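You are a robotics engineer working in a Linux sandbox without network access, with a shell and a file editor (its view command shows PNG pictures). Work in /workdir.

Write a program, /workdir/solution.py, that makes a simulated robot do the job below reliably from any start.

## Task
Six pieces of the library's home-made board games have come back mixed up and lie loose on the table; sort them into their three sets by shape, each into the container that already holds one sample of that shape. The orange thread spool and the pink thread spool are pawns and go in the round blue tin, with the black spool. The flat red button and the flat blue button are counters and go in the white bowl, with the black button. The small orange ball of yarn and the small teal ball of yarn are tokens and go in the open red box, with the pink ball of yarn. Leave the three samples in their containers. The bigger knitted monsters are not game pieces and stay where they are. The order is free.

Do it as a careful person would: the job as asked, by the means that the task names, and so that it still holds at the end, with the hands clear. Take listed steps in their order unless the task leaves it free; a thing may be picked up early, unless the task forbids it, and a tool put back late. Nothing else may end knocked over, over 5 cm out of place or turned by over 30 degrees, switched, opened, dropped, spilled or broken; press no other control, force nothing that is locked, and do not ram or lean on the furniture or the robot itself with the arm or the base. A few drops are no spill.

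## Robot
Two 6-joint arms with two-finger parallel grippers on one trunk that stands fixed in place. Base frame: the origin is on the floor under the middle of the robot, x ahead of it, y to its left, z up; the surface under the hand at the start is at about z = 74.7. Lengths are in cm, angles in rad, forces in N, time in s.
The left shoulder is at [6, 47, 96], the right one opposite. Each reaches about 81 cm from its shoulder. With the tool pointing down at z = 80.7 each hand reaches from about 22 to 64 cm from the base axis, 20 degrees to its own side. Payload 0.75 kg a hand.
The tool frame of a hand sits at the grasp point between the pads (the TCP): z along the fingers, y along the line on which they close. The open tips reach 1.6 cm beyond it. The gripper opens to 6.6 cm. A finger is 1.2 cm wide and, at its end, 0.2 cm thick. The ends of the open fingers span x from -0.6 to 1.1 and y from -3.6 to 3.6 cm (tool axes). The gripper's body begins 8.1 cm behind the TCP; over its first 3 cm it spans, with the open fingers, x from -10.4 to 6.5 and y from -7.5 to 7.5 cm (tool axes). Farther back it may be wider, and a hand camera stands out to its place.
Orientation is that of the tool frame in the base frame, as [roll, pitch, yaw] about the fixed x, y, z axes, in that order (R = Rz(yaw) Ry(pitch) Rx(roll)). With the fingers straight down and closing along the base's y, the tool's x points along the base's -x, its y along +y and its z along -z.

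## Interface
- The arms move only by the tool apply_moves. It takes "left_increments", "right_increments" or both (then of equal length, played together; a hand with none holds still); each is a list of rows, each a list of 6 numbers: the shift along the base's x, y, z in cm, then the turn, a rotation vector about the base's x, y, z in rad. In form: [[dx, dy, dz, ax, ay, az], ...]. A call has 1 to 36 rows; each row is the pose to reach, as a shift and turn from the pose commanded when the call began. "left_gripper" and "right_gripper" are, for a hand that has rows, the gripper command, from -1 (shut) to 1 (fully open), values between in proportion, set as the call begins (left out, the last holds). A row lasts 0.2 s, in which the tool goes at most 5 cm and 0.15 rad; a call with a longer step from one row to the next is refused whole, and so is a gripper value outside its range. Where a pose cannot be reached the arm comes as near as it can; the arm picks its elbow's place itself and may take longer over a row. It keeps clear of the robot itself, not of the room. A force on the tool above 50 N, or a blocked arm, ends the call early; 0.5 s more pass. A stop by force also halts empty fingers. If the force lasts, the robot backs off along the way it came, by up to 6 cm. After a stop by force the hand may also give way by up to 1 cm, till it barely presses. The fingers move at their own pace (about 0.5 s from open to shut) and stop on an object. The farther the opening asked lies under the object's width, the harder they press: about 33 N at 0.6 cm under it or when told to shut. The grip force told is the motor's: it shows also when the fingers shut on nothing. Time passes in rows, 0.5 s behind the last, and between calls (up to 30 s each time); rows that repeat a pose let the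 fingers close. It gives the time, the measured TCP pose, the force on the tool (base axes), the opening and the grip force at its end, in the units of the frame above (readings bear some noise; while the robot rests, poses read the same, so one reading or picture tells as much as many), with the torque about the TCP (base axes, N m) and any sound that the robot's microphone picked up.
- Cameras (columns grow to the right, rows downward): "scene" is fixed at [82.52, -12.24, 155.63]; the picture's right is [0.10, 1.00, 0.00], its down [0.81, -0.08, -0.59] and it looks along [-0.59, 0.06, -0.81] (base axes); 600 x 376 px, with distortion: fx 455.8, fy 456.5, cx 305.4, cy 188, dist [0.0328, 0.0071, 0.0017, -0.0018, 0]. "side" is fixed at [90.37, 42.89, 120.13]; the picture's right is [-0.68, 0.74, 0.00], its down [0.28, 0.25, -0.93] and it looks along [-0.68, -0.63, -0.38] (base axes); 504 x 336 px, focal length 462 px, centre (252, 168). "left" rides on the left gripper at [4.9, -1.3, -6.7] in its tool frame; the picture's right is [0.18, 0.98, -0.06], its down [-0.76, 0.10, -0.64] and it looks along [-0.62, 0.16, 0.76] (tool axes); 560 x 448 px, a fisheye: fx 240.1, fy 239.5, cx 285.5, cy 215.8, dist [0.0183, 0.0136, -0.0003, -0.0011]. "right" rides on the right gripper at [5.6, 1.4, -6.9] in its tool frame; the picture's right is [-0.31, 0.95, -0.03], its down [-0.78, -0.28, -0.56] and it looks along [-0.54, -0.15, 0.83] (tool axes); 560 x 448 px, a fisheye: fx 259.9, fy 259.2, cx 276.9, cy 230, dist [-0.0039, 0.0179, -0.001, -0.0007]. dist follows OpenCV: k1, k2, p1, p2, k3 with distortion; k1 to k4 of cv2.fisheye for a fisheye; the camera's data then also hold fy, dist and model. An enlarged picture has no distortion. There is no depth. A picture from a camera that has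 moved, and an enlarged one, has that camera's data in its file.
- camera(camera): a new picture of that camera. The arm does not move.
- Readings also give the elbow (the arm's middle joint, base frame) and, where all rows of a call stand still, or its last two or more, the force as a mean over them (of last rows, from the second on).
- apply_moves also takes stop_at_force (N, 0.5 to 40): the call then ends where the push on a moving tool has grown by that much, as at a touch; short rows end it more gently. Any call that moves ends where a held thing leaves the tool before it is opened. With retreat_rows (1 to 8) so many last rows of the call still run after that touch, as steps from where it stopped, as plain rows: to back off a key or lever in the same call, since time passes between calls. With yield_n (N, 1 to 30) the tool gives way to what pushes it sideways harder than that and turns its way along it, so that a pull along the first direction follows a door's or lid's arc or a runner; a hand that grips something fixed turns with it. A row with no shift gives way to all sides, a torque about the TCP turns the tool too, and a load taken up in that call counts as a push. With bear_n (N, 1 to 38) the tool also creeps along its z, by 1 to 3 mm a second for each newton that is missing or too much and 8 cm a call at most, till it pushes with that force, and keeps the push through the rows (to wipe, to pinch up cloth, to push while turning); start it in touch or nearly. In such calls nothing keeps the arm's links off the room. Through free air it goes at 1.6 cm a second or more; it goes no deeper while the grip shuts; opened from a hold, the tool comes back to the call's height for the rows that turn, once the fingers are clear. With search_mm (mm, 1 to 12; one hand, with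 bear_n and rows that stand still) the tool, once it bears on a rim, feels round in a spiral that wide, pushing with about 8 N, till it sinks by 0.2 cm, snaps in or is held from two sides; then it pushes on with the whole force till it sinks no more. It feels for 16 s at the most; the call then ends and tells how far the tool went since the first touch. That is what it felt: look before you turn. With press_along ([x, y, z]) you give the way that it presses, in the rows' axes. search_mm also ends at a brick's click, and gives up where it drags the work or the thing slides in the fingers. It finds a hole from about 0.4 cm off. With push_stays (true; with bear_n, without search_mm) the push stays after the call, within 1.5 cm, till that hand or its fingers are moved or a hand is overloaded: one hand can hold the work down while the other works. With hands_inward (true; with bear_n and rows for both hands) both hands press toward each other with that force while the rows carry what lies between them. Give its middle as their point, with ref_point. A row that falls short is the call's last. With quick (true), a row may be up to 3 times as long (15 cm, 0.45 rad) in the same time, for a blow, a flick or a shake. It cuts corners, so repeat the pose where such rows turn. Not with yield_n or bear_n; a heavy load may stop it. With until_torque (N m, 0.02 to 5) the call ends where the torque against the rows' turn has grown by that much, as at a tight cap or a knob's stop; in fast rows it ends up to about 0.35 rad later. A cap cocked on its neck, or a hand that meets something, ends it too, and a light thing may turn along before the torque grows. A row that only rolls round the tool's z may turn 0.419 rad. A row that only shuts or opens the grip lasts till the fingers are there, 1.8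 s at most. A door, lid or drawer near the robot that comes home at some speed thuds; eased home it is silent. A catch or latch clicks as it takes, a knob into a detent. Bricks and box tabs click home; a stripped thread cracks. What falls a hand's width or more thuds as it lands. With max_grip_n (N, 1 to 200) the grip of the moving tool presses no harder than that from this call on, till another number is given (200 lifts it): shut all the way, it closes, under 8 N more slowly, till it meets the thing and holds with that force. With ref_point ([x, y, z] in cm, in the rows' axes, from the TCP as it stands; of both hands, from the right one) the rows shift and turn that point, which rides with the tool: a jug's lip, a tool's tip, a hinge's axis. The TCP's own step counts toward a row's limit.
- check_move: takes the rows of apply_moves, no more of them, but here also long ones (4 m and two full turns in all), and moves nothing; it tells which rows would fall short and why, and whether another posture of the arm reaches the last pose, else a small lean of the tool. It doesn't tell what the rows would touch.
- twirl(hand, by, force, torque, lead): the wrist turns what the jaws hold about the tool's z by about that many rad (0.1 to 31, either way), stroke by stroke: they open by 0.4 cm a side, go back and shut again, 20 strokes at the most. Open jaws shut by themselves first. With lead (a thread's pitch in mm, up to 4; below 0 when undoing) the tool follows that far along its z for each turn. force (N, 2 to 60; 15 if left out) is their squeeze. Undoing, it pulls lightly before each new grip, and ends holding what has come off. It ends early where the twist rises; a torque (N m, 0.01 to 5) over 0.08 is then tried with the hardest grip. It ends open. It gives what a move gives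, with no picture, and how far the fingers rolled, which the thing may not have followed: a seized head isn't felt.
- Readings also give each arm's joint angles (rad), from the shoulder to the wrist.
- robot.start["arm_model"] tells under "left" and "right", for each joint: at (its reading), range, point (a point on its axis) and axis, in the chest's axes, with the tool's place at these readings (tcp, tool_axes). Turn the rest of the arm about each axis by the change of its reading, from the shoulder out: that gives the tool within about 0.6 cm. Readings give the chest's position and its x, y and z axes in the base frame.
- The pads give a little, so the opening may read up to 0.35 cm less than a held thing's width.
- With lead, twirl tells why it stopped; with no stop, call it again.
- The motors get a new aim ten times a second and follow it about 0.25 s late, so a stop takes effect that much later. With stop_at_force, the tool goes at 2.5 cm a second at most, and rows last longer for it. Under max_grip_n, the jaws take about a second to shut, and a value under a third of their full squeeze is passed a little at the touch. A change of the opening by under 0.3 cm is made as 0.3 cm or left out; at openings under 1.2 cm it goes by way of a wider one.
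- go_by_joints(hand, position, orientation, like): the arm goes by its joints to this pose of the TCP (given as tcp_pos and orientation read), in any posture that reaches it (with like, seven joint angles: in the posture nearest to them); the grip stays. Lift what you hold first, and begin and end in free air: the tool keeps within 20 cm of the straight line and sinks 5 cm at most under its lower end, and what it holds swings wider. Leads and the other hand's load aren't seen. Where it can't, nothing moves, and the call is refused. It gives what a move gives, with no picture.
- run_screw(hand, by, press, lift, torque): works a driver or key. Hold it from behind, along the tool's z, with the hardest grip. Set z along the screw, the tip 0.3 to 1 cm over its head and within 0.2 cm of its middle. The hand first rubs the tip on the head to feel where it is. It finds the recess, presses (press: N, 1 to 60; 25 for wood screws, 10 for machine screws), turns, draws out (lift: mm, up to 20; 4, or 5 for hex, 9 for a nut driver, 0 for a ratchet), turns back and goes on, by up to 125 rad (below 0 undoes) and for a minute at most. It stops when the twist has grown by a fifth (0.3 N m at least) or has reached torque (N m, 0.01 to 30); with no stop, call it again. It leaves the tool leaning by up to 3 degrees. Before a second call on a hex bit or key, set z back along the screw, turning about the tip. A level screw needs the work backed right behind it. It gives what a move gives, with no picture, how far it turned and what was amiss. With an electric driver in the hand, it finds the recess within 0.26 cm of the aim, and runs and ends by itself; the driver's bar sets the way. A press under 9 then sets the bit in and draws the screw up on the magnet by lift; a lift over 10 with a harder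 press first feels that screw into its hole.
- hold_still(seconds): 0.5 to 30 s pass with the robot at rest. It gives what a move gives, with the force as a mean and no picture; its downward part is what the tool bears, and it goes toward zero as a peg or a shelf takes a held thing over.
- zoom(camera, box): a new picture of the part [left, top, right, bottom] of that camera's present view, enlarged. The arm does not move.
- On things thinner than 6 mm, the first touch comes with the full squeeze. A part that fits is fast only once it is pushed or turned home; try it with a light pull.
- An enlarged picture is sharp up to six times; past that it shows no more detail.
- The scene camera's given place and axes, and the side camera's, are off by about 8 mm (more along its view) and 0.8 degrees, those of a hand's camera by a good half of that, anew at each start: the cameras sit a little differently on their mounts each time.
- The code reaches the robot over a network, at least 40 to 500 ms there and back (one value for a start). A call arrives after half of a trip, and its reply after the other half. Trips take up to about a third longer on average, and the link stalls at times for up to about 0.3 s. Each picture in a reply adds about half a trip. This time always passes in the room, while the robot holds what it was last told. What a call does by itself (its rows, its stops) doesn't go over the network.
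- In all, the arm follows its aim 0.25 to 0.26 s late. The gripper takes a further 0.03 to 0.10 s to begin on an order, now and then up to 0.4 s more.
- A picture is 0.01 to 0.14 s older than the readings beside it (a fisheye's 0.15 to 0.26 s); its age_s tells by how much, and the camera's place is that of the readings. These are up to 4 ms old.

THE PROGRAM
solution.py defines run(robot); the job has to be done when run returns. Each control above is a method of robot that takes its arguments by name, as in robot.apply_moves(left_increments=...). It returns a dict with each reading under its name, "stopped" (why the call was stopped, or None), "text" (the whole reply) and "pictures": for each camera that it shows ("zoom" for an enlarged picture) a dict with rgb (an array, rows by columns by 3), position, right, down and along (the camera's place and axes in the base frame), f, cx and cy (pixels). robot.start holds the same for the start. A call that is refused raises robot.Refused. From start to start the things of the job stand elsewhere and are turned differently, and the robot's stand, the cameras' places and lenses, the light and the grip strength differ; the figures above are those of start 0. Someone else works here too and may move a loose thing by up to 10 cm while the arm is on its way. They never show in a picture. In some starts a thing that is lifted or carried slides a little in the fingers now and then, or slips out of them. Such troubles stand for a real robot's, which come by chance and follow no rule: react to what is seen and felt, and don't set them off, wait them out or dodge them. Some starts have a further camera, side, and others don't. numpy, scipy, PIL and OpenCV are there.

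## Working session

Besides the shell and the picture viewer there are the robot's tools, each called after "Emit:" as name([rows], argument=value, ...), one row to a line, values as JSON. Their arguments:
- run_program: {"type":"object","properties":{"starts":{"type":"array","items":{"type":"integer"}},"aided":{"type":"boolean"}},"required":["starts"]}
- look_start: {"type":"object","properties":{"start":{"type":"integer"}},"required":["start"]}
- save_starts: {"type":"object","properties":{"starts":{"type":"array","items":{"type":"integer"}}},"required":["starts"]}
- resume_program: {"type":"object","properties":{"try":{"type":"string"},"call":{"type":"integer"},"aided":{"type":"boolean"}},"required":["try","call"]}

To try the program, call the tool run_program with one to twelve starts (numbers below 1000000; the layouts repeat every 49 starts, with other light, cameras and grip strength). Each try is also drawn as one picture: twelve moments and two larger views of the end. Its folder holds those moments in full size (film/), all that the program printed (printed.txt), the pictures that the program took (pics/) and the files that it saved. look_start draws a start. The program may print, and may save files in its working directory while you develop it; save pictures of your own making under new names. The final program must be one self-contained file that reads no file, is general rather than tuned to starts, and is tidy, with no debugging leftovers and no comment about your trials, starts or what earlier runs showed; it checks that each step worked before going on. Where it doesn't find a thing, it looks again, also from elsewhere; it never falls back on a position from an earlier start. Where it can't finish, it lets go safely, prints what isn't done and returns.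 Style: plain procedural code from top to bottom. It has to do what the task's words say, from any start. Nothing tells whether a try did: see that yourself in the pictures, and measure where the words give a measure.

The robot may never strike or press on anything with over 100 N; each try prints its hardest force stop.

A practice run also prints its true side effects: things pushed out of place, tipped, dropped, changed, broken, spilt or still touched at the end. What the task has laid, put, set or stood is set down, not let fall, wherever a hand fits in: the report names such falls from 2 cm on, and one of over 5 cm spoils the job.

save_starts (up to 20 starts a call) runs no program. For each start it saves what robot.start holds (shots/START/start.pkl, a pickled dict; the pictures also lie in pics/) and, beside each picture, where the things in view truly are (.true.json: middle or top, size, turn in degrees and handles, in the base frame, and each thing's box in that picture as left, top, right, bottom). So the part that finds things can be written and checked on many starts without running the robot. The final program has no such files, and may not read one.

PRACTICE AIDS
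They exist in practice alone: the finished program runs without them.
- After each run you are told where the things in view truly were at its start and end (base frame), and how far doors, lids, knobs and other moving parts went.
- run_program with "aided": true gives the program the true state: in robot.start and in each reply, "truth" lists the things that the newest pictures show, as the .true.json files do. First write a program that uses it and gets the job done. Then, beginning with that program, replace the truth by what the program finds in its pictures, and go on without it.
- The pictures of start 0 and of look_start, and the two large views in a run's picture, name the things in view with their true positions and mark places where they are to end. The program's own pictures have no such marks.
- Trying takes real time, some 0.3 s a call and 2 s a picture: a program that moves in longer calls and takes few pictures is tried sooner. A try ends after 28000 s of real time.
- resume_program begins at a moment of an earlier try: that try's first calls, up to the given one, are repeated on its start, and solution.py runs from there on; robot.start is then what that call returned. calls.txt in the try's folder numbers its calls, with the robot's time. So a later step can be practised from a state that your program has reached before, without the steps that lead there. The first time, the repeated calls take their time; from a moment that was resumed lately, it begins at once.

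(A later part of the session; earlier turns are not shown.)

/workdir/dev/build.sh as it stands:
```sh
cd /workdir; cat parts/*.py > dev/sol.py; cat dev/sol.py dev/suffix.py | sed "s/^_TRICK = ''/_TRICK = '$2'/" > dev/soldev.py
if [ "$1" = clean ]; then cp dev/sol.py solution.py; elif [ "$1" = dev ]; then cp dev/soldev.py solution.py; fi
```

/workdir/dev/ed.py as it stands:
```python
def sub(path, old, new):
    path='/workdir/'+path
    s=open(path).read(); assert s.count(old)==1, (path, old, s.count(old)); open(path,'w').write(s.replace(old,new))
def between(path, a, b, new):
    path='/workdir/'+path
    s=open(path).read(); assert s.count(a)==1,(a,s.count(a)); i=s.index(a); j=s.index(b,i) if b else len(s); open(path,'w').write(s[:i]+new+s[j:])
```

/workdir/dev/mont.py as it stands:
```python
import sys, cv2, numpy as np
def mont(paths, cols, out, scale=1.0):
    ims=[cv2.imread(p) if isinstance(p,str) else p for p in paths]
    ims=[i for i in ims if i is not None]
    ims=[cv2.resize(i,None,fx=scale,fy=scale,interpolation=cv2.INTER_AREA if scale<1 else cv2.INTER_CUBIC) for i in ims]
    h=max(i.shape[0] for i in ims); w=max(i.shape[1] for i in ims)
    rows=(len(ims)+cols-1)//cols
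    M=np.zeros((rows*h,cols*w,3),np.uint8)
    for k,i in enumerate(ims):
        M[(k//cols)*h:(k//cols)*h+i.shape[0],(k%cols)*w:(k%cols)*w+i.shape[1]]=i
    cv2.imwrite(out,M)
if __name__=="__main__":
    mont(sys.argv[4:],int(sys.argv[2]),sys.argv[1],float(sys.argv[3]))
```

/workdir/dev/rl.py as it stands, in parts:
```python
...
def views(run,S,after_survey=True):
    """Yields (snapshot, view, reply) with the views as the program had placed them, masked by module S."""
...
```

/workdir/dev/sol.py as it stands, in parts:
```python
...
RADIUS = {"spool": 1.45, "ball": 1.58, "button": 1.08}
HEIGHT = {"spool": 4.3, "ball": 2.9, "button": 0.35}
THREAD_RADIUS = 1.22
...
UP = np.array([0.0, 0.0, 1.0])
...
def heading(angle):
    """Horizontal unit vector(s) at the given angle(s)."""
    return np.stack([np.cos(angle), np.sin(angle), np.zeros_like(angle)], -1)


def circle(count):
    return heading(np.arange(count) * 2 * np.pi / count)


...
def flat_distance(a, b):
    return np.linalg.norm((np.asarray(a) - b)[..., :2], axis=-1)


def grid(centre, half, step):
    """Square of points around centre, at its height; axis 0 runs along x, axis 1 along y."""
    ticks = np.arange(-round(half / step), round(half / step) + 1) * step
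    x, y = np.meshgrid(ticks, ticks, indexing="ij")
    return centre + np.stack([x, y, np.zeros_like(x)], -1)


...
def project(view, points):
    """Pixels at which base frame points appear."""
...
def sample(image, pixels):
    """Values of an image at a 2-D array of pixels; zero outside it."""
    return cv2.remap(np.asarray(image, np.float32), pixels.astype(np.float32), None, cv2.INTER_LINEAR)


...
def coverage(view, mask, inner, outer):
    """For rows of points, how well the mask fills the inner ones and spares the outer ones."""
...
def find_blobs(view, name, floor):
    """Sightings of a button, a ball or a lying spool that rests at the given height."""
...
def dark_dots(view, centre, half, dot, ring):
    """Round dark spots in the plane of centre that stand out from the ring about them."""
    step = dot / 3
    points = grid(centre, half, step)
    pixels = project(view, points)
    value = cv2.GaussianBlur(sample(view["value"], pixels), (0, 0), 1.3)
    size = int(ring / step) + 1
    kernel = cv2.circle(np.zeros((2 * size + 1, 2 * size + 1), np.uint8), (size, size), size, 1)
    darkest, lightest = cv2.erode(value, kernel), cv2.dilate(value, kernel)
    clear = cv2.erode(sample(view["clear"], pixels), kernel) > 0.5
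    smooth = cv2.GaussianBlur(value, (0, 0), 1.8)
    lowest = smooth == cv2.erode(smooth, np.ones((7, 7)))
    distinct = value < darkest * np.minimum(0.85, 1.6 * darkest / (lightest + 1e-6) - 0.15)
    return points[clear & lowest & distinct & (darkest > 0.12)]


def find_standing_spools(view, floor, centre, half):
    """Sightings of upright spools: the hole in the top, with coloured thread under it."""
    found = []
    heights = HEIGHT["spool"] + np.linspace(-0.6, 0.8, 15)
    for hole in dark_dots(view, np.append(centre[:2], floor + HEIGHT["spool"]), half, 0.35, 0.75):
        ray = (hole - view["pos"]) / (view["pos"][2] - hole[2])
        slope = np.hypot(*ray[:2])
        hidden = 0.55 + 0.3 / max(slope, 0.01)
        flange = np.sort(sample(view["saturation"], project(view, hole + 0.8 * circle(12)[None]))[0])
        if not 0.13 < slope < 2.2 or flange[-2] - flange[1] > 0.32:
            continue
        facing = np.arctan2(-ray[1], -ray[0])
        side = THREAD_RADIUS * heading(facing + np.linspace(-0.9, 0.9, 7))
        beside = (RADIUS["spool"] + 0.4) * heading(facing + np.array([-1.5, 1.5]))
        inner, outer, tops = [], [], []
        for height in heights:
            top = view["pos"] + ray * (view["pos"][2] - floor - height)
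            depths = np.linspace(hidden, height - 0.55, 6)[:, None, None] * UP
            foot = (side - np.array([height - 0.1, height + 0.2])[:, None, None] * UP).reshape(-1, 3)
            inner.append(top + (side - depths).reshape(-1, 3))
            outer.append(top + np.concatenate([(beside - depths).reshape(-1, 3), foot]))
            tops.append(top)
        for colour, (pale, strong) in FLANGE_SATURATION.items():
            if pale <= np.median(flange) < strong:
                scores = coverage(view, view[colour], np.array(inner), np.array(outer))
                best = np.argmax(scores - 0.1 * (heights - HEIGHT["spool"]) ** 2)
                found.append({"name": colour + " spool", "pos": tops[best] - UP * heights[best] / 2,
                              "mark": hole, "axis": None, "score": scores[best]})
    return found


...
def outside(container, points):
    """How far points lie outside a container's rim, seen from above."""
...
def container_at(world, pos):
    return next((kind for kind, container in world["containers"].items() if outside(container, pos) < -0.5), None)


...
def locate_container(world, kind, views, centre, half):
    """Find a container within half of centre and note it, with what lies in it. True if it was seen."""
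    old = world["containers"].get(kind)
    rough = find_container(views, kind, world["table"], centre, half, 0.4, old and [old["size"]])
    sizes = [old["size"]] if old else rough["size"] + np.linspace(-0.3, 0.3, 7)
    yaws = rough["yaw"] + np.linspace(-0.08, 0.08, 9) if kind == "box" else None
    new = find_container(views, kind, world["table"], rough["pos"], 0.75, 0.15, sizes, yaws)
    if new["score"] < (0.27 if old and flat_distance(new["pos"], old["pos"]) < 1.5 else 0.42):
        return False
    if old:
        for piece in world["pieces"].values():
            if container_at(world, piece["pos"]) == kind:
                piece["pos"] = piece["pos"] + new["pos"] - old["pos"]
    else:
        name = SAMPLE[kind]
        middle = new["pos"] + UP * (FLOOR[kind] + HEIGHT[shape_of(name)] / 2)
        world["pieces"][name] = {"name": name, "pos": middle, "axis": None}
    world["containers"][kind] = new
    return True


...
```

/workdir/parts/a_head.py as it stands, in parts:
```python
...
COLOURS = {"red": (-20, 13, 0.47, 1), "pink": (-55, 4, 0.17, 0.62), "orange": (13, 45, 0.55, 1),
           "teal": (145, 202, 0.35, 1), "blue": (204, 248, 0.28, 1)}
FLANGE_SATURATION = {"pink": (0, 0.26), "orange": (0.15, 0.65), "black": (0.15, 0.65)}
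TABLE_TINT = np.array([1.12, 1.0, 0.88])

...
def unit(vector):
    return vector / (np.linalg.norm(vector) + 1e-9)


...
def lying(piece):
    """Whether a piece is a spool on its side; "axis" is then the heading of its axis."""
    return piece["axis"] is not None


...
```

View /tmp/m.png

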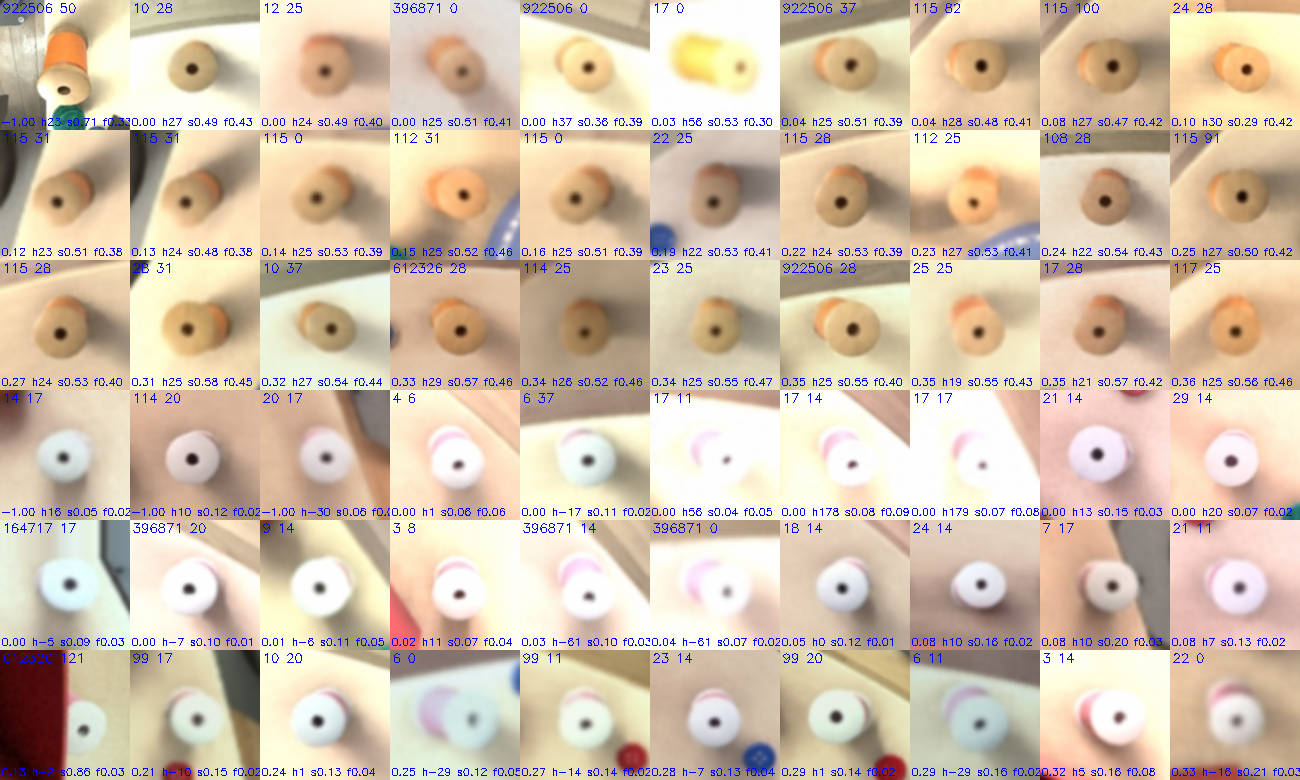

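```bash
cd /workdir && grep -h "LYING" runs/011*/printed.txt | grep -E "note_pieces|survey|;" | cut -c1-90 | awk '{printf "%s | ", $0} NR%2==0{print ""}'; echo; cat dev/t_lying.py; grep -l "resurvey'" runs/*/solution.py | head -3; grep -h "^_TRICK" runs/01[01]*/solution.py | sort | uniq -c;  grep -c TOPPLED runs/*/printed.txt | grep -v ':0'
```

```text
  #88 note_pieces orange spool[42.98  8.24 75.92] LYING 1.92 0.89 |   #91 note_pieces orange spool[43.05  8.19 75.92] LYING 1.75 0.90 | 
  #93 note_pieces orange spool[43.1   8.13 75.92] LYING 1.75 0.88 |   #157 note_pieces pink spool[38.94 -0.27 75.92] LYING 1.40 0.79 | 
  #256 note_pieces pink spool[38.87 -0.21 75.92] LYING 1.22 0.87 |   #258 note_pieces pink spool[38.84 -0.2  75.92] LYING 1.22 0.87 | 
  #274 note_pieces pink spool[50.73 14.88 76.22] LYING 0.17 0.84 |   #80 note_pieces orange spool[32.7  24.21 75.62] LYING 0.00 0.90 | 
  #83 note_pieces pink spool[40.01 -8.22 75.62] LYING 0.17 0.84 |   #223 note_pieces orange spool[32.62 24.21 75.62] LYING 0.00 0.89 | 
  #226 note_pieces orange spool[32.58 24.22 75.62] LYING 0.00 0.82 |   #235 note_pieces orange spool[32.61 24.23 75.62] LYING 0.00 0.88 | 
  #238 note_pieces orange spool[32.58 24.18 75.62] LYING 0.00 0.84 |   #247 note_pieces orange spool[32.63 24.22 75.62] LYING 0.00 0.89 | 
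  #250 note_pieces orange spool[32.59 24.22 75.62] LYING 0.00 0.84 |   #268 note_pieces orange spool[32.72 24.25 75.62] LYING 0.00 0.88 | 
  #271 note_pieces orange spool[32.54 24.23 75.62] LYING 0.00 0.80 |   #280 note_pieces orange spool[32.62 24.22 75.62] LYING 0.00 0.89 | 
  #283 note_pieces orange spool[32.58 24.23 75.62] LYING 0.00 0.82 |   #292 note_pieces orange spool[32.59 24.21 75.62] LYING 0.00 0.88 | 
  #295 note_pieces orange spool[32.55 24.23 75.62] LYING 0.00 0.84 |   #304 note_pieces orange spool[32.59 24.21 75.62] LYING 0.00 0.88 | 
  #307 note_pieces orange spool[32.57 24.21 75.62] LYING 0.00 0.82 |   #313 note_pieces orange spool[32.61 24.24 75.62] LYING 0.00 0.88 | 
  #316 note_pieces orange spool[32.56 24.23 75.62] LYING 0.00 0.82 |   #318 note_pieces orange spool[32.57 24.34 75.62] LYING 0.00 0.82 | 
  #381 note_pieces pink spool[39.95 -8.27 75.62] LYING 0.17 0.89 |   #384 note_pieces pink spool[39.95 -8.31 75.62] LYING 0.17 0.90 | 
  #407 note_pieces pink spool[42.87 20.36 75.92] LYING 2.27 0.76 |   #52 note_pieces orange spool[ 57.81 -35.    77.23] LYING 2.97 0.90 | 
  #55 note_pieces orange spool[ 57.88 -35.14  77.23] LYING 2.97 0.90 |   #57 note_pieces orange spool[ 57.74 -35.49  77.23] LYING 2.97 0.72 | 
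  #116 note_pieces pink spool[ 38.86 -58.41  77.23] LYING 1.92 0.89 |   #119 note_pieces pink spool[ 38.73 -58.6   77.23] LYING 1.92 0.80 | 
  #122 note_pieces pink spool[ 38.63 -58.55  77.23] LYING 2.09 0.79 |   #136 note_pieces pink spool[ 61.52 -52.04  77.53] LYING 1.57 0.73 | 
  #77 note_pieces orange spool[31.05 25.34 75.48] LYING 0.00 0.92 |   #96 note_pieces orange spool[31.13 25.36 75.48] LYING 0.00 0.91 | 
  #99 note_pieces orange spool[30.97 25.36 75.48] LYING 0.00 0.76 |   #101 note_pieces orange spool[30.94 25.49 75.48] LYING 0.00 0.72 | 
  #133 note_pieces orange spool[45.55 21.02 75.78] LYING 0.52 0.76 |   #136 note_pieces pink spool[36.65  0.76 75.48] LYING 0.52 0.85 | 
  #139 note_pieces pink spool[36.68  0.76 75.48] LYING 0.52 0.90 |   #141 note_pieces pink spool[36.7   0.73 75.48] LYING 0.52 0.94 | 
  #159 note_pieces pink spool[44.55 26.71 75.78] LYING 0.52 0.94 | 
import sys; sys.path.insert(0,'/workdir/dev')
import rl, sol as S, numpy as np, cv2
from mont import mont
np.set_printoptions(precision=2,suppress=True,linewidth=220)
ims=[]
for a in sys.argv[1:]:
    run,rng=a.split(':'); lo,hi=map(int,rng.split('-'))
    for s,v,r in rl.views(run,S):
        if not lo<=s['call']<=hi or not s['mount']: continue
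        for name in ('pink spool','orange spool'):
            for seen in S.find_blobs(v,name,s['table']):
                if seen['score']<0.2 or S.unit(v['pos']-seen['pos'])[2]<0.6: continue
                t=[t for t in r['truth'] if 'spool' in t['name'] and S.flat_distance(t['centre'],seen['pos'])<2.5]
                ly=int(bool(t) and t[0].get('tilt',0)>60)
                c=S.project(v,seen['pos']); k=3*S.np.linalg.norm(seen['pos']-v['pos'])/20
                M=np.array([[k,0,100-k*c[0]],[0,k,100-k*c[1]]]); im=cv2.warpAffine((v['rgb'][...,::-1]*255).astype(np.uint8),M,(200,200))
                for e in S.project(v,seen['pos']+seen.get('edge',np.zeros((1,3)))): cv2.circle(im,tuple(((e-c)*k+100).astype(int).tolist()),1,(0,160,0) if ly else (255,0,0),-1)
                cv2.putText(im,'%s %d %.2f u%.2f'%(run[-2:],s['call'],seen['score'],seen.get('un',0)),(2,12),0,0.45,(0,0,0),1)
                ims.append((ly,seen['score'],im))
                if 0: print(run,s['call'],name,'%.2f'%seen['score'],seen['pos']-t[0]['centre'],'%.0f'%np.degrees(seen['axis']),(t[0]['yaw']+90)%180)
ims=[i for i in ims if i[0]][::2]; print(len(ims))
mont([i[2] for i in ims[:40]],8,'/tmp/m.png')
runs/011_start51/solution.py
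runs/011_start52/solution.py
runs/011_start53/solution.py
      4 _TRICK = 'spool ball button'
      4 _TRICK = 'topple ends'
runs/011_start51/printed.txt:2
runs/011_start52/printed.txt:2
runs/011_start53/printed.txt:2
runs/011_start65/printed.txt:2
```

```bash
cd /workdir && cat > dev/t_dots.py <<'EOF'
"""Features of all dark dots, labelled."""
import sys,glob,os; sys.path.insert(0,'/workdir/dev')
import rl, sol as S, numpy as np, cv2, pickle
from sol import *
cv2.setNumThreads(1)
def dots(view, centre, half, dot=0.35, ring=0.75):
    step = dot / 3
    points = grid(centre, half, step)
    pixels = project(view, points)
    value = cv2.GaussianBlur(sample(view["value"], pixels), (0, 0), 1.3)
    size = int(ring / step) + 1
    kernel = cv2.circle(np.zeros((2 * size + 1, 2 * size + 1), np.uint8), (size, size), size, 1)
    darkest, lightest = cv2.erode(value, kernel), cv2.dilate(value, kernel)
    clear = cv2.erode(sample(view["clear"], pixels), kernel) > 0.5
    smooth = cv2.GaussianBlur(value, (0, 0), 1.8)
    lowest = smooth == cv2.erode(smooth, np.ones((7, 7)))
    distinct = value < darkest * np.minimum(0.93, 1.6 * darkest / (lightest + 1e-6) - 0.05)
    m=clear & lowest & distinct & (darkest > 0.12)
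    return points[m],value[m]/darkest[m],darkest[m]/lightest[m]
rows=[]; expect=[]
heights = HEIGHT["spool"] + np.linspace(-0.6, 0.8, 15)
for d in sorted(sum([glob.glob('/workdir/runs/%s*'%a) for a in sys.argv[1:]],[])):
  run=os.path.basename(d)
  if not os.path.exists(d+'/snap.pkl'): continue
  snaps=pickle.load(open(d+'/snap.pkl','rb')); first=next(s for s in snaps if s['containers'])
  centre=(first['containers']['box']['pos']+first['containers']['tin']['pos'])/2
  places={n:np.array([s['pieces'][n]['pos'] for s in snaps if n in s['pieces']]) for n in ('orange spool','pink spool','black spool')}
  if run=='016_start396871': places['orange spool']=np.array([[36.8,27.7,77]])
  for s,view,r in rl.views(run,S,False):
    floor=first['table']; survey=not s['containers']
    if not s['mount'] and not survey: continue
    c=centre if survey else s['hand'][0]
    H,Sa,V=view['hue'],view['saturation'],view['value']
    oh=(H>13)&(H<=45)&(V>0.25); 
    fixed={'o':view['orange'],'o47':oh&(Sa>0.47),'p':view['pink'],'p09':(H>-75)&(H<=5)&(Sa>0.09)&(Sa<0.62),'k':view['black']}
    fixed={k:m.astype(np.float32) for k,m in fixed.items()}; view['clear']=view['clear'].astype(np.float32)
    for hole,ratio,even in zip(*dots(view,np.append(c[:2],floor+4.3),42 if survey else 15)):
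        ray = (hole - view["pos"]) / (view["pos"][2] - hole[2]); slope = np.hypot(*ray[:2])
        if not 0.13<slope<2.2: continue
        hidden = 0.55 + 0.3 / max(slope, 0.01); ring=project(view, hole + 0.8 * circle(12)[None])
        flange = np.sort(sample(Sa, ring)[0])
        facing = np.arctan2(-ray[1], -ray[0])
        side = THREAD_RADIUS * heading(facing + np.linspace(-0.9, 0.9, 7))
        beside = (RADIUS["spool"] + 0.4) * heading(facing + np.array([-1.5, 1.5]))
        inner, outer = [], []
        for height in heights:
            top = view["pos"] + ray * (view["pos"][2] - floor - height)
            depths = np.linspace(hidden, height - 0.55, 6)[:, None, None] * UP
            foot = (side - np.array([height - 0.1, height + 0.2])[:, None, None] * UP).reshape(-1, 3)
            inner.append(top + (side - depths).reshape(-1, 3))
            outer.append(top + np.concatenate([(beside - depths).reshape(-1, 3), foot]))
        f=np.median(flange); masks={**fixed,'or4':oh&(Sa>f+0.04),'or7':oh&(Sa>f+0.07),'or10':oh&(Sa>f+0.10)}
        sc={}; hs={}
        for k,m in masks.items():
            x=coverage(view,m,np.array(inner),np.array(outer)); b=np.argmax(x-0.1*(heights-4.3)**2); sc[k]=float(x[b]); hs[k]=heights[b]
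        dist={n:flat_distance(p,hole).min() for n,p in places.items()}; n=min(dist,key=dist.get)
        label=n if dist[n]<(2+2*slope if survey else 1.2) else None
        if label is None and max(sc.values())<0.45: continue
        px=project(view,hole-2*UP); k=int(4*view['focal'][0]/np.linalg.norm(hole-2*UP-view['pos']))
        im=cv2.resize(cv2.getRectSubPix((view['rgb'][...,::-1]*255).astype(np.uint8),(2*k,2*k),tuple(px)),(100,100))
        rows.append(dict(run=run,call=s['call'],survey=survey,hand=bool(s['mount']),label=label,hole=hole,ratio=ratio,even=even,slope=slope,flange=flange,fh=np.median(sample(H,ring)),fv=np.median(sample(V,ring)),sc=sc,hs=hs,im=im,dist=np.linalg.norm(hole-view['pos'])))
pickle.dump(rows,open('/tmp/dots_%s.pkl'%sys.argv[1],'wb')); print(len(rows))
EOF
time (python dev/t_dots.py 009 012 013 & python dev/t_dots.py 014 015 016; wait)
```

```text
1532
1575
real	1m1.104s
user	1m52.642s
sys	0m7.628s
```

```bash
cd /workdir && cat > /tmp/d.py <<'EOF'
import sys; sys.path.insert(0,'/workdir/dev')
import pickle,numpy as np,cv2
from mont import mont
np.set_printoptions(precision=2,suppress=True,linewidth=220)
R=pickle.load(open('/tmp/dots_009.pkl','rb'))+pickle.load(open('/tmp/dots_014.pkl','rb'))
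old=lambda r:r['ratio']<min(0.85,1.6*r['even']-0.15)
ev=lambda r:r['flange'][-2]-r['flange'][1]<=0.32
fs=lambda r:np.median(r['flange'])
def rep(title,name,key,ok,thr=(0.45,0.65,0.75)):
    A=[r for r in R if ok(r)]
    print('%-34s'%title,'TP',len([r for r in A if r['label']==name]),[sum(r['label']==name and r['sc'][key]>t for r in A) for t in thr],'FP',[sum(r['label']!=name and r['sc'][key]>t for r in A) for t in thr],'h',np.percentile([r['hs'][key] for r in A if r['label']==name and not r['survey'] and r['dist']<15],[5,50,95]))
    return sorted([r for r in A if r['label']!=name],key=lambda r:-r['sc'][key])
def show(L,key):
    out=[]
    for r in L:
        im=cv2.resize(r['im'],(130,130)); cv2.putText(im,'%s %d'%(r['run'][9:],r['call']),(2,12),0,0.42,(255,0,0),1); cv2.putText(im,'%.2f f%.2f r%.2f e%.2f'%(r['sc'][key],fs(r),r['ratio'],r['even']),(1,125),0,0.33,(255,0,0),1); out.append(im)
    return out
if __name__=='__main__':
  for k in ('o','o47','or4','or7','or10'): rep('orange '+k,'orange spool',k,lambda r:old(r) and ev(r) and 0.15<=fs(r)<0.65)
  for k in ('o','o47','or4','or7','or10'): a=rep('orange f>.28 '+k,'orange spool',k,lambda r:old(r) and ev(r) and 0.28<=fs(r)<0.65)
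  for k in ('o47','or7'): a=rep('orange f>.28 noeven '+k,'orange spool',k,lambda r:old(r) and 0.28<=fs(r)<0.65)
  for k in ('o47','or7'): a=rep('orange f>.28 loose '+k,'orange spool',k,lambda r:ev(r) and 0.28<=fs(r)<0.65)
  for k in ('p','p09'): rep('pink '+k,'pink spool',k,lambda r:old(r) and ev(r) and fs(r)<0.26)
  for k in ('p','p09'): rep('pink noeven '+k,'pink spool',k,lambda r:old(r) and fs(r)<0.26)
  for k in ('p','p09'): b=rep('pink loose '+k,'pink spool',k,lambda r:ev(r) and fs(r)<0.26)
  mont(show(a[:30],'or7')+show(b[:30],'p09'),10,'/tmp/m.png')
EOF
python /tmp/d.py
```

```text
orange o                           TP 648 [567, 519, 462] FP [41, 15, 7] h [3.9 4.3 4.8]
orange o47                         TP 648 [602, 543, 493] FP [45, 17, 7] h [3.92 4.4  4.9 ]
orange or4                         TP 648 [603, 533, 484] FP [40, 16, 9] h [3.92 4.3  4.8 ]
orange or7                         TP 648 [591, 520, 467] FP [44, 16, 7] h [3.9 4.3 4.7]
orange or10                        TP 648 [568, 501, 452] FP [44, 16, 8] h [3.8  4.2  4.68]
orange f>.28 o                     TP 635 [556, 508, 451] FP [8, 6, 5] h [3.9 4.3 4.8]
orange f>.28 o47                   TP 635 [591, 532, 482] FP [11, 7, 6] h [3.92 4.4  4.9 ]
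orange f>.28 or4                   TP 635 [594, 525, 478] FP [9, 8, 8] h [3.92 4.3  4.8 ]
orange f>.28 or7                   TP 635 [580, 511, 459] FP [10, 7, 6] h [3.9 4.3 4.7]
orange f>.28 or10                  TP 635 [557, 491, 442] FP [9, 7, 7] h [3.8  4.2  4.68]
orange f>.28 noeven o47            TP 646 [591, 532, 482] FP [23, 10, 9] h [3.92 4.4  4.9 ]
orange f>.28 noeven or7            TP 646 [580, 511, 459] FP [22, 10, 9] h [3.9 4.3 4.7]
orange f>.28 loose o47             TP 706 [647, 587, 537] FP [19, 10, 9] h [3.92 4.4  4.9 ]
orange f>.28 loose or7             TP 706 [636, 565, 513] FP [16, 10, 9] h [3.9 4.3 4.7]
pink p                             TP 720 [645, 598, 533] FP [35, 10, 6] h [3.8 4.1 4.4]
pink p09                           TP 720 [668, 629, 572] FP [48, 11, 7] h [3.9 4.2 4.5]
pink noeven p                      TP 726 [645, 598, 533] FP [36, 10, 6] h [3.8 4.1 4.4]
pink noeven p09                    TP 726 [668, 629, 572] FP [49, 11, 7] h [3.9 4.2 4.5]
pink loose p                       TP 858 [675, 628, 562] FP [84, 17, 9] h [3.8 4.1 4.4]
pink loose p09                     TP 858 [699, 659, 602] FP [110, 20, 12] h [3.9 4.2 4.5]
```

View /tmp/m.png

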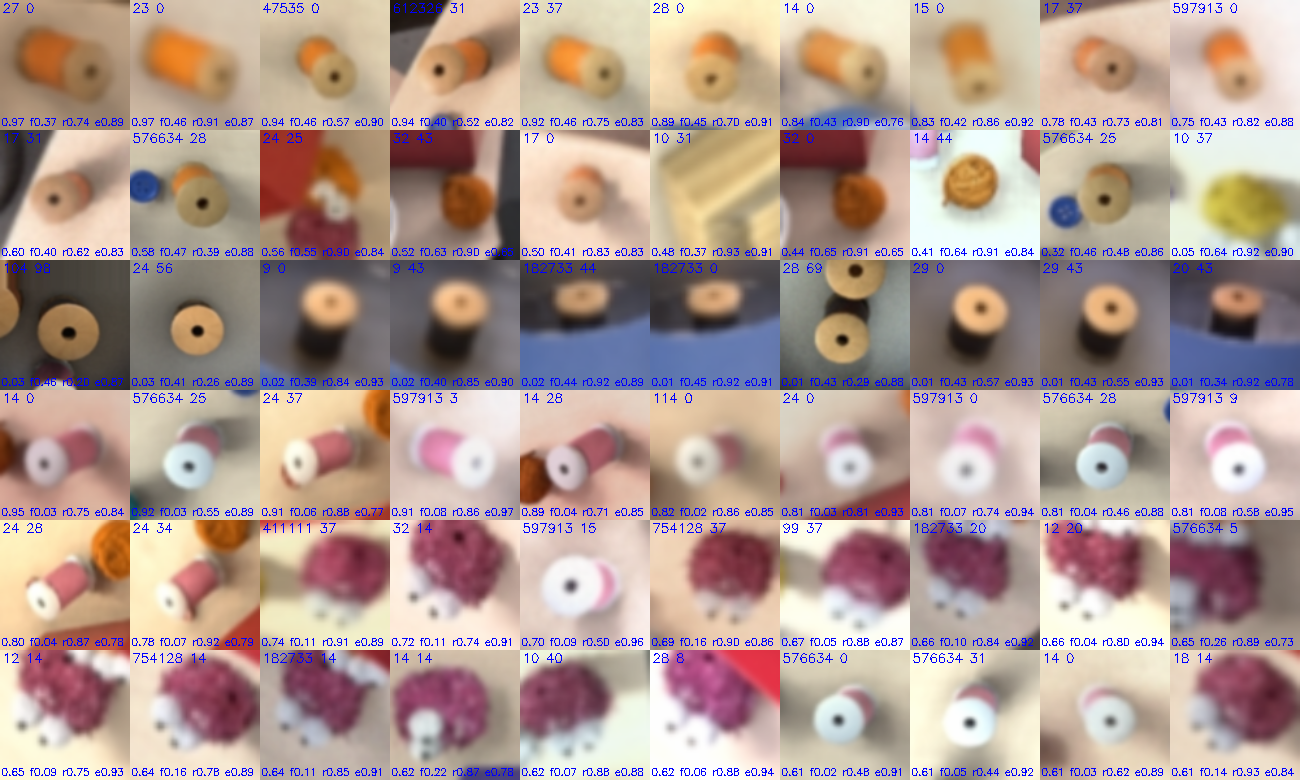

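```bash
cd /workdir && python - <<'EOF'
import sys; sys.path.insert(0,'dev')
from ed import *
f='dev/t_dots.py'
sub(f,"'k':view['black']}","'p52':(H>-75)&(H<=5)&(Sa>0.09)&(Sa<0.52),'p47':(H>-75)&(H<=5)&(Sa>0.09)&(Sa<0.47),'o44':oh&(Sa>0.44),'k':view['black']}")
sub(f,"rows.append(dict(","rings={(a,b):np.sort(sample(Sa,project(view,hole-b*UP+a*circle(12)[None]))[0]) for a in (0.8,0.95,1.1) for b in (0,0.15,0.3)}\n        rows.append(dict(rings=rings,")
sub(f,"(2+2*slope if survey else 1.2)","(4.5+2*slope if survey else 1.2)")
EOF
(python dev/t_dots.py 009 012 013 & python dev/t_dots.py 014 015 016; wait)
cat > /tmp/d2.py <<'EOF'
from d import *
print('orange flange sat, TP',np.percentile([fs(r) for r in R if r['label']=='orange spool' and r['sc']['o47']>0.6],[0,0.5,1,2,5,50,100]),[(r['run'],r['call'],r['hand'],round(float(fs(r)),2)) for r in R if r['label']=='orange spool' and r['sc']['o47']>0.6 and fs(r)<0.28])
print('FP',np.sort([fs(r) for r in R if r['label'] is None and r['sc']['o47']>0.6 and ev(r)]))
for k in ('p09','p52','p47'): rep('pink loose '+k,'pink spool',k,lambda r:ev(r) and fs(r)<0.26)
for k in ('o47','o44','or4'): rep('or loose '+k,'orange spool',k,lambda r:ev(r) and 0.65>fs(r)>0.15)
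for key in R[0]['rings']:
  for lim in (0.32,0.22):
    e=lambda r:r['rings'][key][-2]-r['rings'][key][1]<lim
    rep('pink %s %s'%(key,lim),'pink spool','p52',lambda r:e(r) and np.median(r['rings'][key])<0.26)
for key in R[0]['rings']:
  for lim in (0.32,0.22):
    e=lambda r:r['rings'][key][-2]-r['rings'][key][1]<lim
    rep('orange %s %s'%(key,lim),'orange spool','o47',lambda r:e(r) and 0.15<np.median(r['rings'][key])<0.65)
print([(k,v) for r in R if r['run']=='016_start922506' and r['call']==50 for k,v in r['rings'].items()])
EOF
cd /tmp && python d2.py
```

```text
1799
1770
orange flange sat, TP [0.03 0.22 0.23 0.28 0.33 0.43 0.64] [('009_start19', 0, False, 0.28), ('009_start19', 44, False, 0.27), ('012_start99', 43, False, 0.03), ('013_start23', 0, False, 0.28), ('014_start26', 0, False, 0.24), ('014_start26', 44, False, 0.23), ('014_start27', 8, True, 0.24), ('015_start400827', 0, False, 0.23), ('015_start400827', 44, False, 0.23), ('016_start597913', 0, False, 0.21), ('016_start597913', 22, False, 0.19), ('016_start612326', 0, False, 0.24), ('016_start612326', 44, False, 0.24), ('016_start874038', 0, False, 0.25), ('016_start874038', 8, True, 0.15), ('016_start874038', 44, False, 0.28)]
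FP [0.04 0.04 0.09 0.1  0.11 0.12 0.13 0.13 0.15 0.16 0.16 0.17 0.17 0.17 0.17 0.18 0.18 0.19 0.19 0.2  0.21 0.21 0.21 0.21 0.22 0.23 0.24 0.67 0.72 0.72 0.76 0.77 0.77 0.77 0.77 0.78 0.78 0.78 0.78 0.79 0.79 0.79 0.8
 0.8  0.8  0.81 0.81 0.81 0.82 0.82 0.82 0.83 0.84 0.84 0.84 0.85 0.85 0.86 0.9 ]
pink loose p09                     TP 989 [712, 669, 611] FP [97, 10, 3] h [3.9 4.2 4.5]
pink loose p52                     TP 989 [710, 669, 610] FP [46, 4, 3] h [3.9 4.2 4.5]
pink loose p47                     TP 989 [710, 668, 608] FP [22, 3, 2] h [3.9 4.2 4.5]
or loose o47                       TP 790 [676, 612, 561] FP [67, 13, 1] h [3.92 4.4  4.9 ]
or loose o44                       TP 790 [684, 616, 567] FP [68, 11, 1] h [4.  4.5 4.9]
or loose or4                       TP 790 [677, 602, 553] FP [65, 10, 1] h [3.92 4.3  4.8 ]
pink (0.8, 0) 0.32                 TP 989 [710, 669, 610] FP [46, 4, 3] h [3.9 4.2 4.5]
pink (0.8, 0) 0.22                 TP 923 [710, 669, 610] FP [42, 4, 3] h [3.9 4.2 4.5]
pink (0.8, 0.15) 0.32              TP 982 [710, 669, 610] FP [44, 4, 3] h [3.9 4.2 4.5]
pink (0.8, 0.15) 0.22              TP 933 [710, 669, 610] FP [42, 4, 3] h [3.9 4.2 4.5]
pink (0.8, 0.3) 0.32               TP 983 [710, 669, 610] FP [41, 4, 3] h [3.9 4.2 4.5]
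pink (0.8, 0.3) 0.22               TP 932 [710, 669, 610] FP [41, 4, 3] h [3.9 4.2 4.5]
pink (0.95, 0) 0.32                TP 988 [710, 669, 610] FP [47, 4, 3] h [3.9 4.2 4.5]
pink (0.95, 0) 0.22                TP 920 [710, 669, 610] FP [44, 4, 3] h [3.9 4.2 4.5]
pink (0.95, 0.15) 0.32             TP 985 [710, 669, 610] FP [47, 4, 3] h [3.9 4.2 4.5]
pink (0.95, 0.15) 0.22             TP 916 [710, 669, 610] FP [42, 4, 3] h [3.9 4.2 4.5]
pink (0.95, 0.3) 0.32              TP 981 [710, 669, 610] FP [44, 4, 3] h [3.9 4.2 4.5]
pink (0.95, 0.3) 0.22              TP 925 [710, 669, 610] FP [41, 4, 3] h [3.9 4.2 4.5]
pink (1.1, 0) 0.32                 TP 990 [711, 670, 610] FP [49, 4, 3] h [3.9 4.2 4.5]
pink (1.1, 0) 0.22                 TP 915 [709, 668, 609] FP [42, 3, 2] h [3.9 4.2 4.5]
pink (1.1, 0.15) 0.32              TP 990 [710, 669, 610] FP [47, 4, 3] h [3.9 4.2 4.5]
pink (1.1, 0.15) 0.22              TP 919 [710, 669, 610] FP [42, 4, 3] h [3.9 4.2 4.5]
pink (1.1, 0.3) 0.32               TP 981 [710, 669, 610] FP [44, 4, 3] h [3.9 4.2 4.5]
pink (1.1, 0.3) 0.22               TP 918 [709, 668, 609] FP [42, 3, 2] h [3.9 4.2 4.5]
orange (0.8, 0) 0.32               TP 790 [676, 612, 561] FP [67, 13, 1] h [3.92 4.4  4.9 ]
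orange (0.8, 0) 0.22               TP 752 [664, 604, 554] FP [64, 13, 1] h [3.9 4.4 4.9]
orange (0.8, 0.15) 0.32            TP 786 [675, 611, 560] FP [48, 11, 1] h [3.92 4.4  4.9 ]
orange (0.8, 0.15) 0.22            TP 743 [657, 596, 546] FP [46, 11, 1] h [3.9 4.4 4.9]
orange (0.8, 0.3) 0.32             TP 788 [675, 611, 560] FP [37, 9, 0] h [3.92 4.4  4.9 ]
orange (0.8, 0.3) 0.22             TP 749 [660, 599, 548] FP [34, 9, 0] h [3.91 4.4  4.9 ]
orange (0.95, 0) 0.32              TP 778 [670, 607, 556] FP [72, 14, 1] h [3.9 4.4 4.9]
orange (0.95, 0) 0.22              TP 728 [643, 583, 534] FP [66, 14, 1] h [3.9 4.4 4.9]
orange (0.95, 0.15) 0.32           TP 782 [671, 609, 558] FP [60, 13, 1] h [3.91 4.4  4.9 ]
orange (0.95, 0.15) 0.22           TP 733 [647, 587, 537] FP [57, 13, 1] h [3.9 4.4 4.9]
orange (0.95, 0.3) 0.32            TP 779 [669, 606, 555] FP [66, 14, 1] h [3.92 4.4  4.9 ]
orange (0.95, 0.3) 0.22            TP 729 [644, 584, 534] FP [58, 14, 1] h [3.9 4.4 4.9]
orange (1.1, 0) 0.32               TP 779 [666, 605, 555] FP [76, 14, 1] h [3.9 4.4 4.9]
orange (1.1, 0) 0.22               TP 697 [609, 550, 501] FP [71, 14, 1] h [3.9 4.4 4.9]
orange (1.1, 0.15) 0.32            TP 768 [658, 597, 547] FP [70, 13, 1] h [3.9 4.4 4.9]
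orange (1.1, 0.15) 0.22            TP 701 [619, 560, 511] FP [59, 13, 1] h [3.9 4.4 4.9]
orange (1.1, 0.3) 0.32             TP 767 [659, 597, 547] FP [60, 12, 1] h [3.91 4.4  4.9 ]
orange (1.1, 0.3) 0.22             TP 702 [620, 561, 512] FP [40, 6, 0] h [3.9 4.4 4.9]
[((0.8, 0), array([0.07, 0.09, 0.15, 0.22, 0.27, 0.35, 0.36, 0.38, 0.39, 0.41, 0.41, 0.42], dtype=float32)), ((0.8, 0.15), array([0.11, 0.15, 0.2 , 0.28, 0.29, 0.36, 0.37, 0.4 , 0.4 , 0.41, 0.41, 0.42], dtype=float32)), ((0.8, 0.3), array([0.15, 0.19, 0.25, 0.31, 0.32, 0.36, 0.38, 0.4 , 0.4 , 0.4 , 0.42, 0.43], dtype=float32)), ((0.95, 0), array([0.06, 0.06, 0.11, 0.2 , 0.25, 0.36, 0.37, 0.39, 0.4 , 0.41, 0.42, 0.42], dtype=float32)), ((0.95, 0.15), array([0.06, 0.09, 0.14, 0.27, 0.27, 0.37, 0.38, 0.4 , 0.4 , 0.41, 0.41, 0.43], dtype=float32)), ((0.95, 0.3), array([0.07, 0.16, 0.19, 0.29, 0.32, 0.37, 0.39, 0.41, 0.41, 0.42, 0.42, 0.44], dtype=float32)), ((1.1, 0), array([0.06, 0.06, 0.1 , 0.21, 0.25, 0.36, 0.37, 0.39, 0.4 , 0.41, 0.42, 0.42], dtype=float32)), ((1.1, 0.15), array([0.06, 0.06, 0.09, 0.26, 0.27, 0.38, 0.39, 0.4 , 0.41, 0.42, 0.42, 0.43], dtype=float32)), ((1.1, 0.3), array([0.06, 0.12, 0.13, 0.28, 0.34, 0.38, 0.41, 0.42, 0.42, 0.43, 0.44, 0.45], dtype=float32))]
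```

```bash
cat > /tmp/d3.py <<'EOF'
from d import *
key={'orange spool':'o47','pink spool':'p47'}
for lo,hi in ((0,15),(15,25),(25,35),(35,60),(60,200)):
    A=[r for r in R if lo<r['dist']<=hi and r['label'] in key]
    g=[r for r in A if r['sc'][key[r['label']]]>0.6]; b=[r for r in A if r['sc'][key[r['label']]]<=0.3 and not r['survey']]
    print(lo,hi,len(g),'ratio',np.percentile([r['ratio'] for r in g],[50,90,99,100]),'even',np.percentile([r['even'] for r in g],[0,1,10,50]),'old pass %.2f'%np.mean([old(r) for r in g]),'.9/.1 pass %.2f'%np.mean([r['ratio']<min(0.9,1.6*r['even']-0.15) for r in g]),'weak',len(b),np.sort([r['ratio'] for r in b]))
EOF
cd /tmp; python d3.py
```

```text
0 15 262 ratio [0.49 0.59 0.66 0.71] even [0.59 0.61 0.72 0.82] old pass 1.00 .9/.1 pass 1.00 weak 17 [0.35 0.42 0.47 0.62 0.64 0.74 0.84 0.85 0.86 0.86 0.86 0.86 0.88 0.89 0.9  0.91 0.91]
15 25 307 ratio [0.52 0.62 0.78 0.85] even [0.72 0.73 0.78 0.88] old pass 1.00 .9/.1 pass 1.00 weak 39 [0.34 0.36 0.39 0.4  0.41 0.43 0.47 0.51 0.54 0.56 0.57 0.58 0.59 0.6  0.6  0.64 0.73 0.73 0.75 0.77 0.77 0.79 0.8  0.8  0.81 0.82 0.84 0.85 0.85 0.86 0.86 0.87 0.87 0.91 0.91 0.92 0.92 0.92 0.93]
25 35 335 ratio [0.62 0.76 0.87 0.89] even [0.72 0.76 0.81 0.89] old pass 0.97 .9/.1 pass 1.00 weak 2 [0.62 0.9 ]
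35 60 170 ratio [0.75 0.89 0.92 0.93] even [0.59 0.77 0.84 0.88] old pass 0.77 .9/.1 pass 0.92 weak 0 []
60 200 256 ratio [0.78 0.9  0.93 0.93] even [0.57 0.64 0.78 0.89] old pass 0.78 .9/.1 pass 0.89 weak 0 []
```

```bash
cd /workdir && cp dev/sol.py dev/sol_old.py && python - <<'EOF'
import sys; sys.path.insert(0,'dev')
from ed import *
sub('parts/a_head.py','''           "teal": (145, 202, 0.35, 1), "blue": (204, 248, 0.28, 1)}
''','''           "teal": (145, 202, 0.35, 1), "blue": (204, 248, 0.28, 1),
           "pale orange": (13, 45, 0.47, 1), "pale pink": (-75, 5, 0.09, 0.48)}
''')
sub('parts/a_head.py','''FLANGE_SATURATION = {"pink": (0, 0.26), "orange": (0.15, 0.65), "black": (0.15, 0.65)}
''','''# Upright spools: the colour of the thread from above, and the saturation range of the flange.
SPOOL_LOOKS = {"pink spool": ("pale pink", 0, 0.26), "orange spool": ("pale orange", 0.15, 0.65),
               "black spool": ("black", 0.15, 0.65)}
''')
f='parts/c_find.py'
sub(f,'''    distinct = value < darkest * np.minimum(0.85, 1.6 * darkest / (lightest + 1e-6) - 0.15)
''','''    faintest = np.interp(np.linalg.norm(points - view["pos"], axis=-1), (15, 35), (0.8, 0.92))
    distinct = value < darkest * np.minimum(faintest, 1.6 * darkest / (lightest + 1e-6) - 0.15)
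''')
sub(f,'hole + 0.8 * circle(12)[None]','hole - 0.3 * UP + 0.8 * circle(12)[None]')
sub(f,'flange[1] > 0.32','flange[1] > 0.36')
sub(f,'for colour, (pale, strong) in FLANGE_SATURATION.items():','for name, (colour, pale, strong) in SPOOL_LOOKS.items():')
sub(f,'{"name": colour + " spool", "pos"','{"name": name, "pos"')
EOF
sh dev/build.sh
cat > dev/t_fp.py <<'EOF'
"""All sightings away from any true piece (clutter), and lying spools, in all hand views."""
import sys,glob,os; sys.path.insert(0,'/workdir/dev')
import rl, sol as S, numpy as np, cv2, pickle
cv2.setNumThreads(1)
rows=[]
for d in sorted(sum([glob.glob('/workdir/runs/%s*'%a) for a in sys.argv[1:]],[])):
  run=os.path.basename(d)
  if not os.path.exists(d+'/snap.pkl'): continue
  snaps=pickle.load(open(d+'/snap.pkl','rb')); first=next(s for s in snaps if s['containers']); C=first['containers']
  centre=(C['box']['pos']+C['tin']['pos'])/2; back=S.unit(np.cross(C['tin']['pos']-C['box']['pos'],S.UP))
  for s,v,r in rl.views(run,S,False):
    survey=not s['containers']
    if not s['mount'] and not survey: continue
    found=S.find_standing_spools(v,first['table'],centre,42)+[x for n in S.PIECES for x in S.find_blobs(v,n,first['table'])]
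    found+=[{**x,'alt':1} for x in S.find_blobs({**v,'pink':v['pale pink']},'pink spool',first['table'])]
    for x in found:
        if x['score']<0.4 or S.flat_distance(x['pos'],centre)>50: continue
        p=s['pieces'].get(x['name'])
        true=S.lying(x) and any('spool' in t['name'] and t.get('tilt',0)>60 and S.flat_distance(t['centre'],x['pos'])<1.6 for t in r.get('truth',[])) and not S.container_at(first,x['pos']) and s['held']!=x['name']
        clutter=(x['pos']-centre)@back>3 and min(S.outside(c,x['pos']) for c in C.values())>(3.5 if survey else 2)
        if not(true or clutter): continue
        px=S.project(v,x['pos']); k=int(4*v['focal'][0]/np.linalg.norm(x['pos']-v['pos']))
        im=cv2.resize(cv2.getRectSubPix((v['rgb'][...,::-1]*255).astype(np.uint8),(2*k,2*k),tuple(px)),(130,130))
        rows.append({**x,'run':run,'call':s['call'],'true':true,'kind':x['name']+' lying'*S.lying(x)+' alt'*x.get('alt',0),'im':im,'steep':S.unit(v['pos']-x['pos'])[2],'dist':np.linalg.norm(x['pos']-v['pos'])})
pickle.dump(rows,open('/tmp/fp_%s.pkl'%sys.argv[1],'wb'))
EOF
time (python dev/t_fp.py 009 010 011 012 & python dev/t_fp.py 014 013 015 016; wait)
cat > /tmp/f.py <<'EOF'
import sys; sys.path.insert(0,'/workdir/dev')
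import pickle,numpy as np,cv2
from mont import mont
np.set_printoptions(precision=2,suppress=True,linewidth=220)
R=pickle.load(open('/tmp/fp_009.pkl','rb'))+pickle.load(open('/tmp/fp_014.pkl','rb')); ims=[]
for k in sorted({r['kind'] for r in R}):
    F=sorted([r for r in R if r['kind']==k and not r['true']],key=lambda r:-r['score']); T=[r['score'] for r in R if r['kind']==k and r['true'] and r['steep']>0.6]
    print('%-22s'%k,'FP',len(F),np.array([r['score'] for r in F[:6]]),'steep',np.array([r['score'] for r in F if r['steep']>0.6 and r['dist']<60][:6]),'TP',len(T),np.percentile(T,[5,25,50,75,95]) if T else '')
    if k!='black spool':
      for r in [r for r in F if r['steep']>0.6][:5]:
        im=r['im'].copy(); cv2.putText(im,'%s %d'%(r['run'][9:],r['call']),(2,12),0,0.42,(255,0,0),1); cv2.putText(im,'%.2f %s'%(r['score'],k),(1,125),0,0.33,(255,0,0),1); ims.append(im)
mont(ims,10,'/tmp/m.png')
EOF
python /tmp/f.py
```

```text
blue button            FP 297 [0.77 0.77 0.77 0.76 0.75 0.73] steep [0.77 0.69 0.66 0.62 0.58 0.58] TP 0 
orange ball            FP 1265 [0.93 0.92 0.92 0.91 0.9  0.89] steep [0.88 0.83 0.83 0.8  0.8  0.8 ] TP 0 
orange spool           FP 38 [0.72 0.7  0.69 0.69 0.68 0.68] steep [0.72 0.7  0.69 0.69 0.68 0.68] TP 0 
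orange spool lying     FP 1200 [0.89 0.89 0.85 0.85 0.84 0.84] steep [0.84 0.84 0.83 0.82 0.82 0.81] TP 56 [0.7  0.79 0.87 0.88 0.91]
pink spool             FP 70 [0.58 0.57 0.56 0.55 0.54 0.54] steep [0.56 0.54 0.52 0.52 0.52 0.52] TP 0 
pink spool lying       FP 635 [0.84 0.83 0.81 0.81 0.8  0.79] steep [0.79 0.74 0.73 0.71 0.69 0.68] TP 78 [0.59 0.8  0.87 0.89 0.93]
pink spool lying alt   FP 1385 [0.85 0.84 0.83 0.82 0.81 0.79] steep [0.75 0.66 0.61 0.6  0.6  0.6 ] TP 78 [0.7  0.85 0.88 0.91 0.95]
red button             FP 230 [0.75 0.72 0.69 0.68 0.67 0.67] steep [0.75 0.72 0.68 0.66 0.65 0.65] TP 0 
teal ball              FP 3 [0.65 0.63 0.57] steep [] TP 0 
real	7m10.795s
user	13m31.969s
sys	0m29.188s
```

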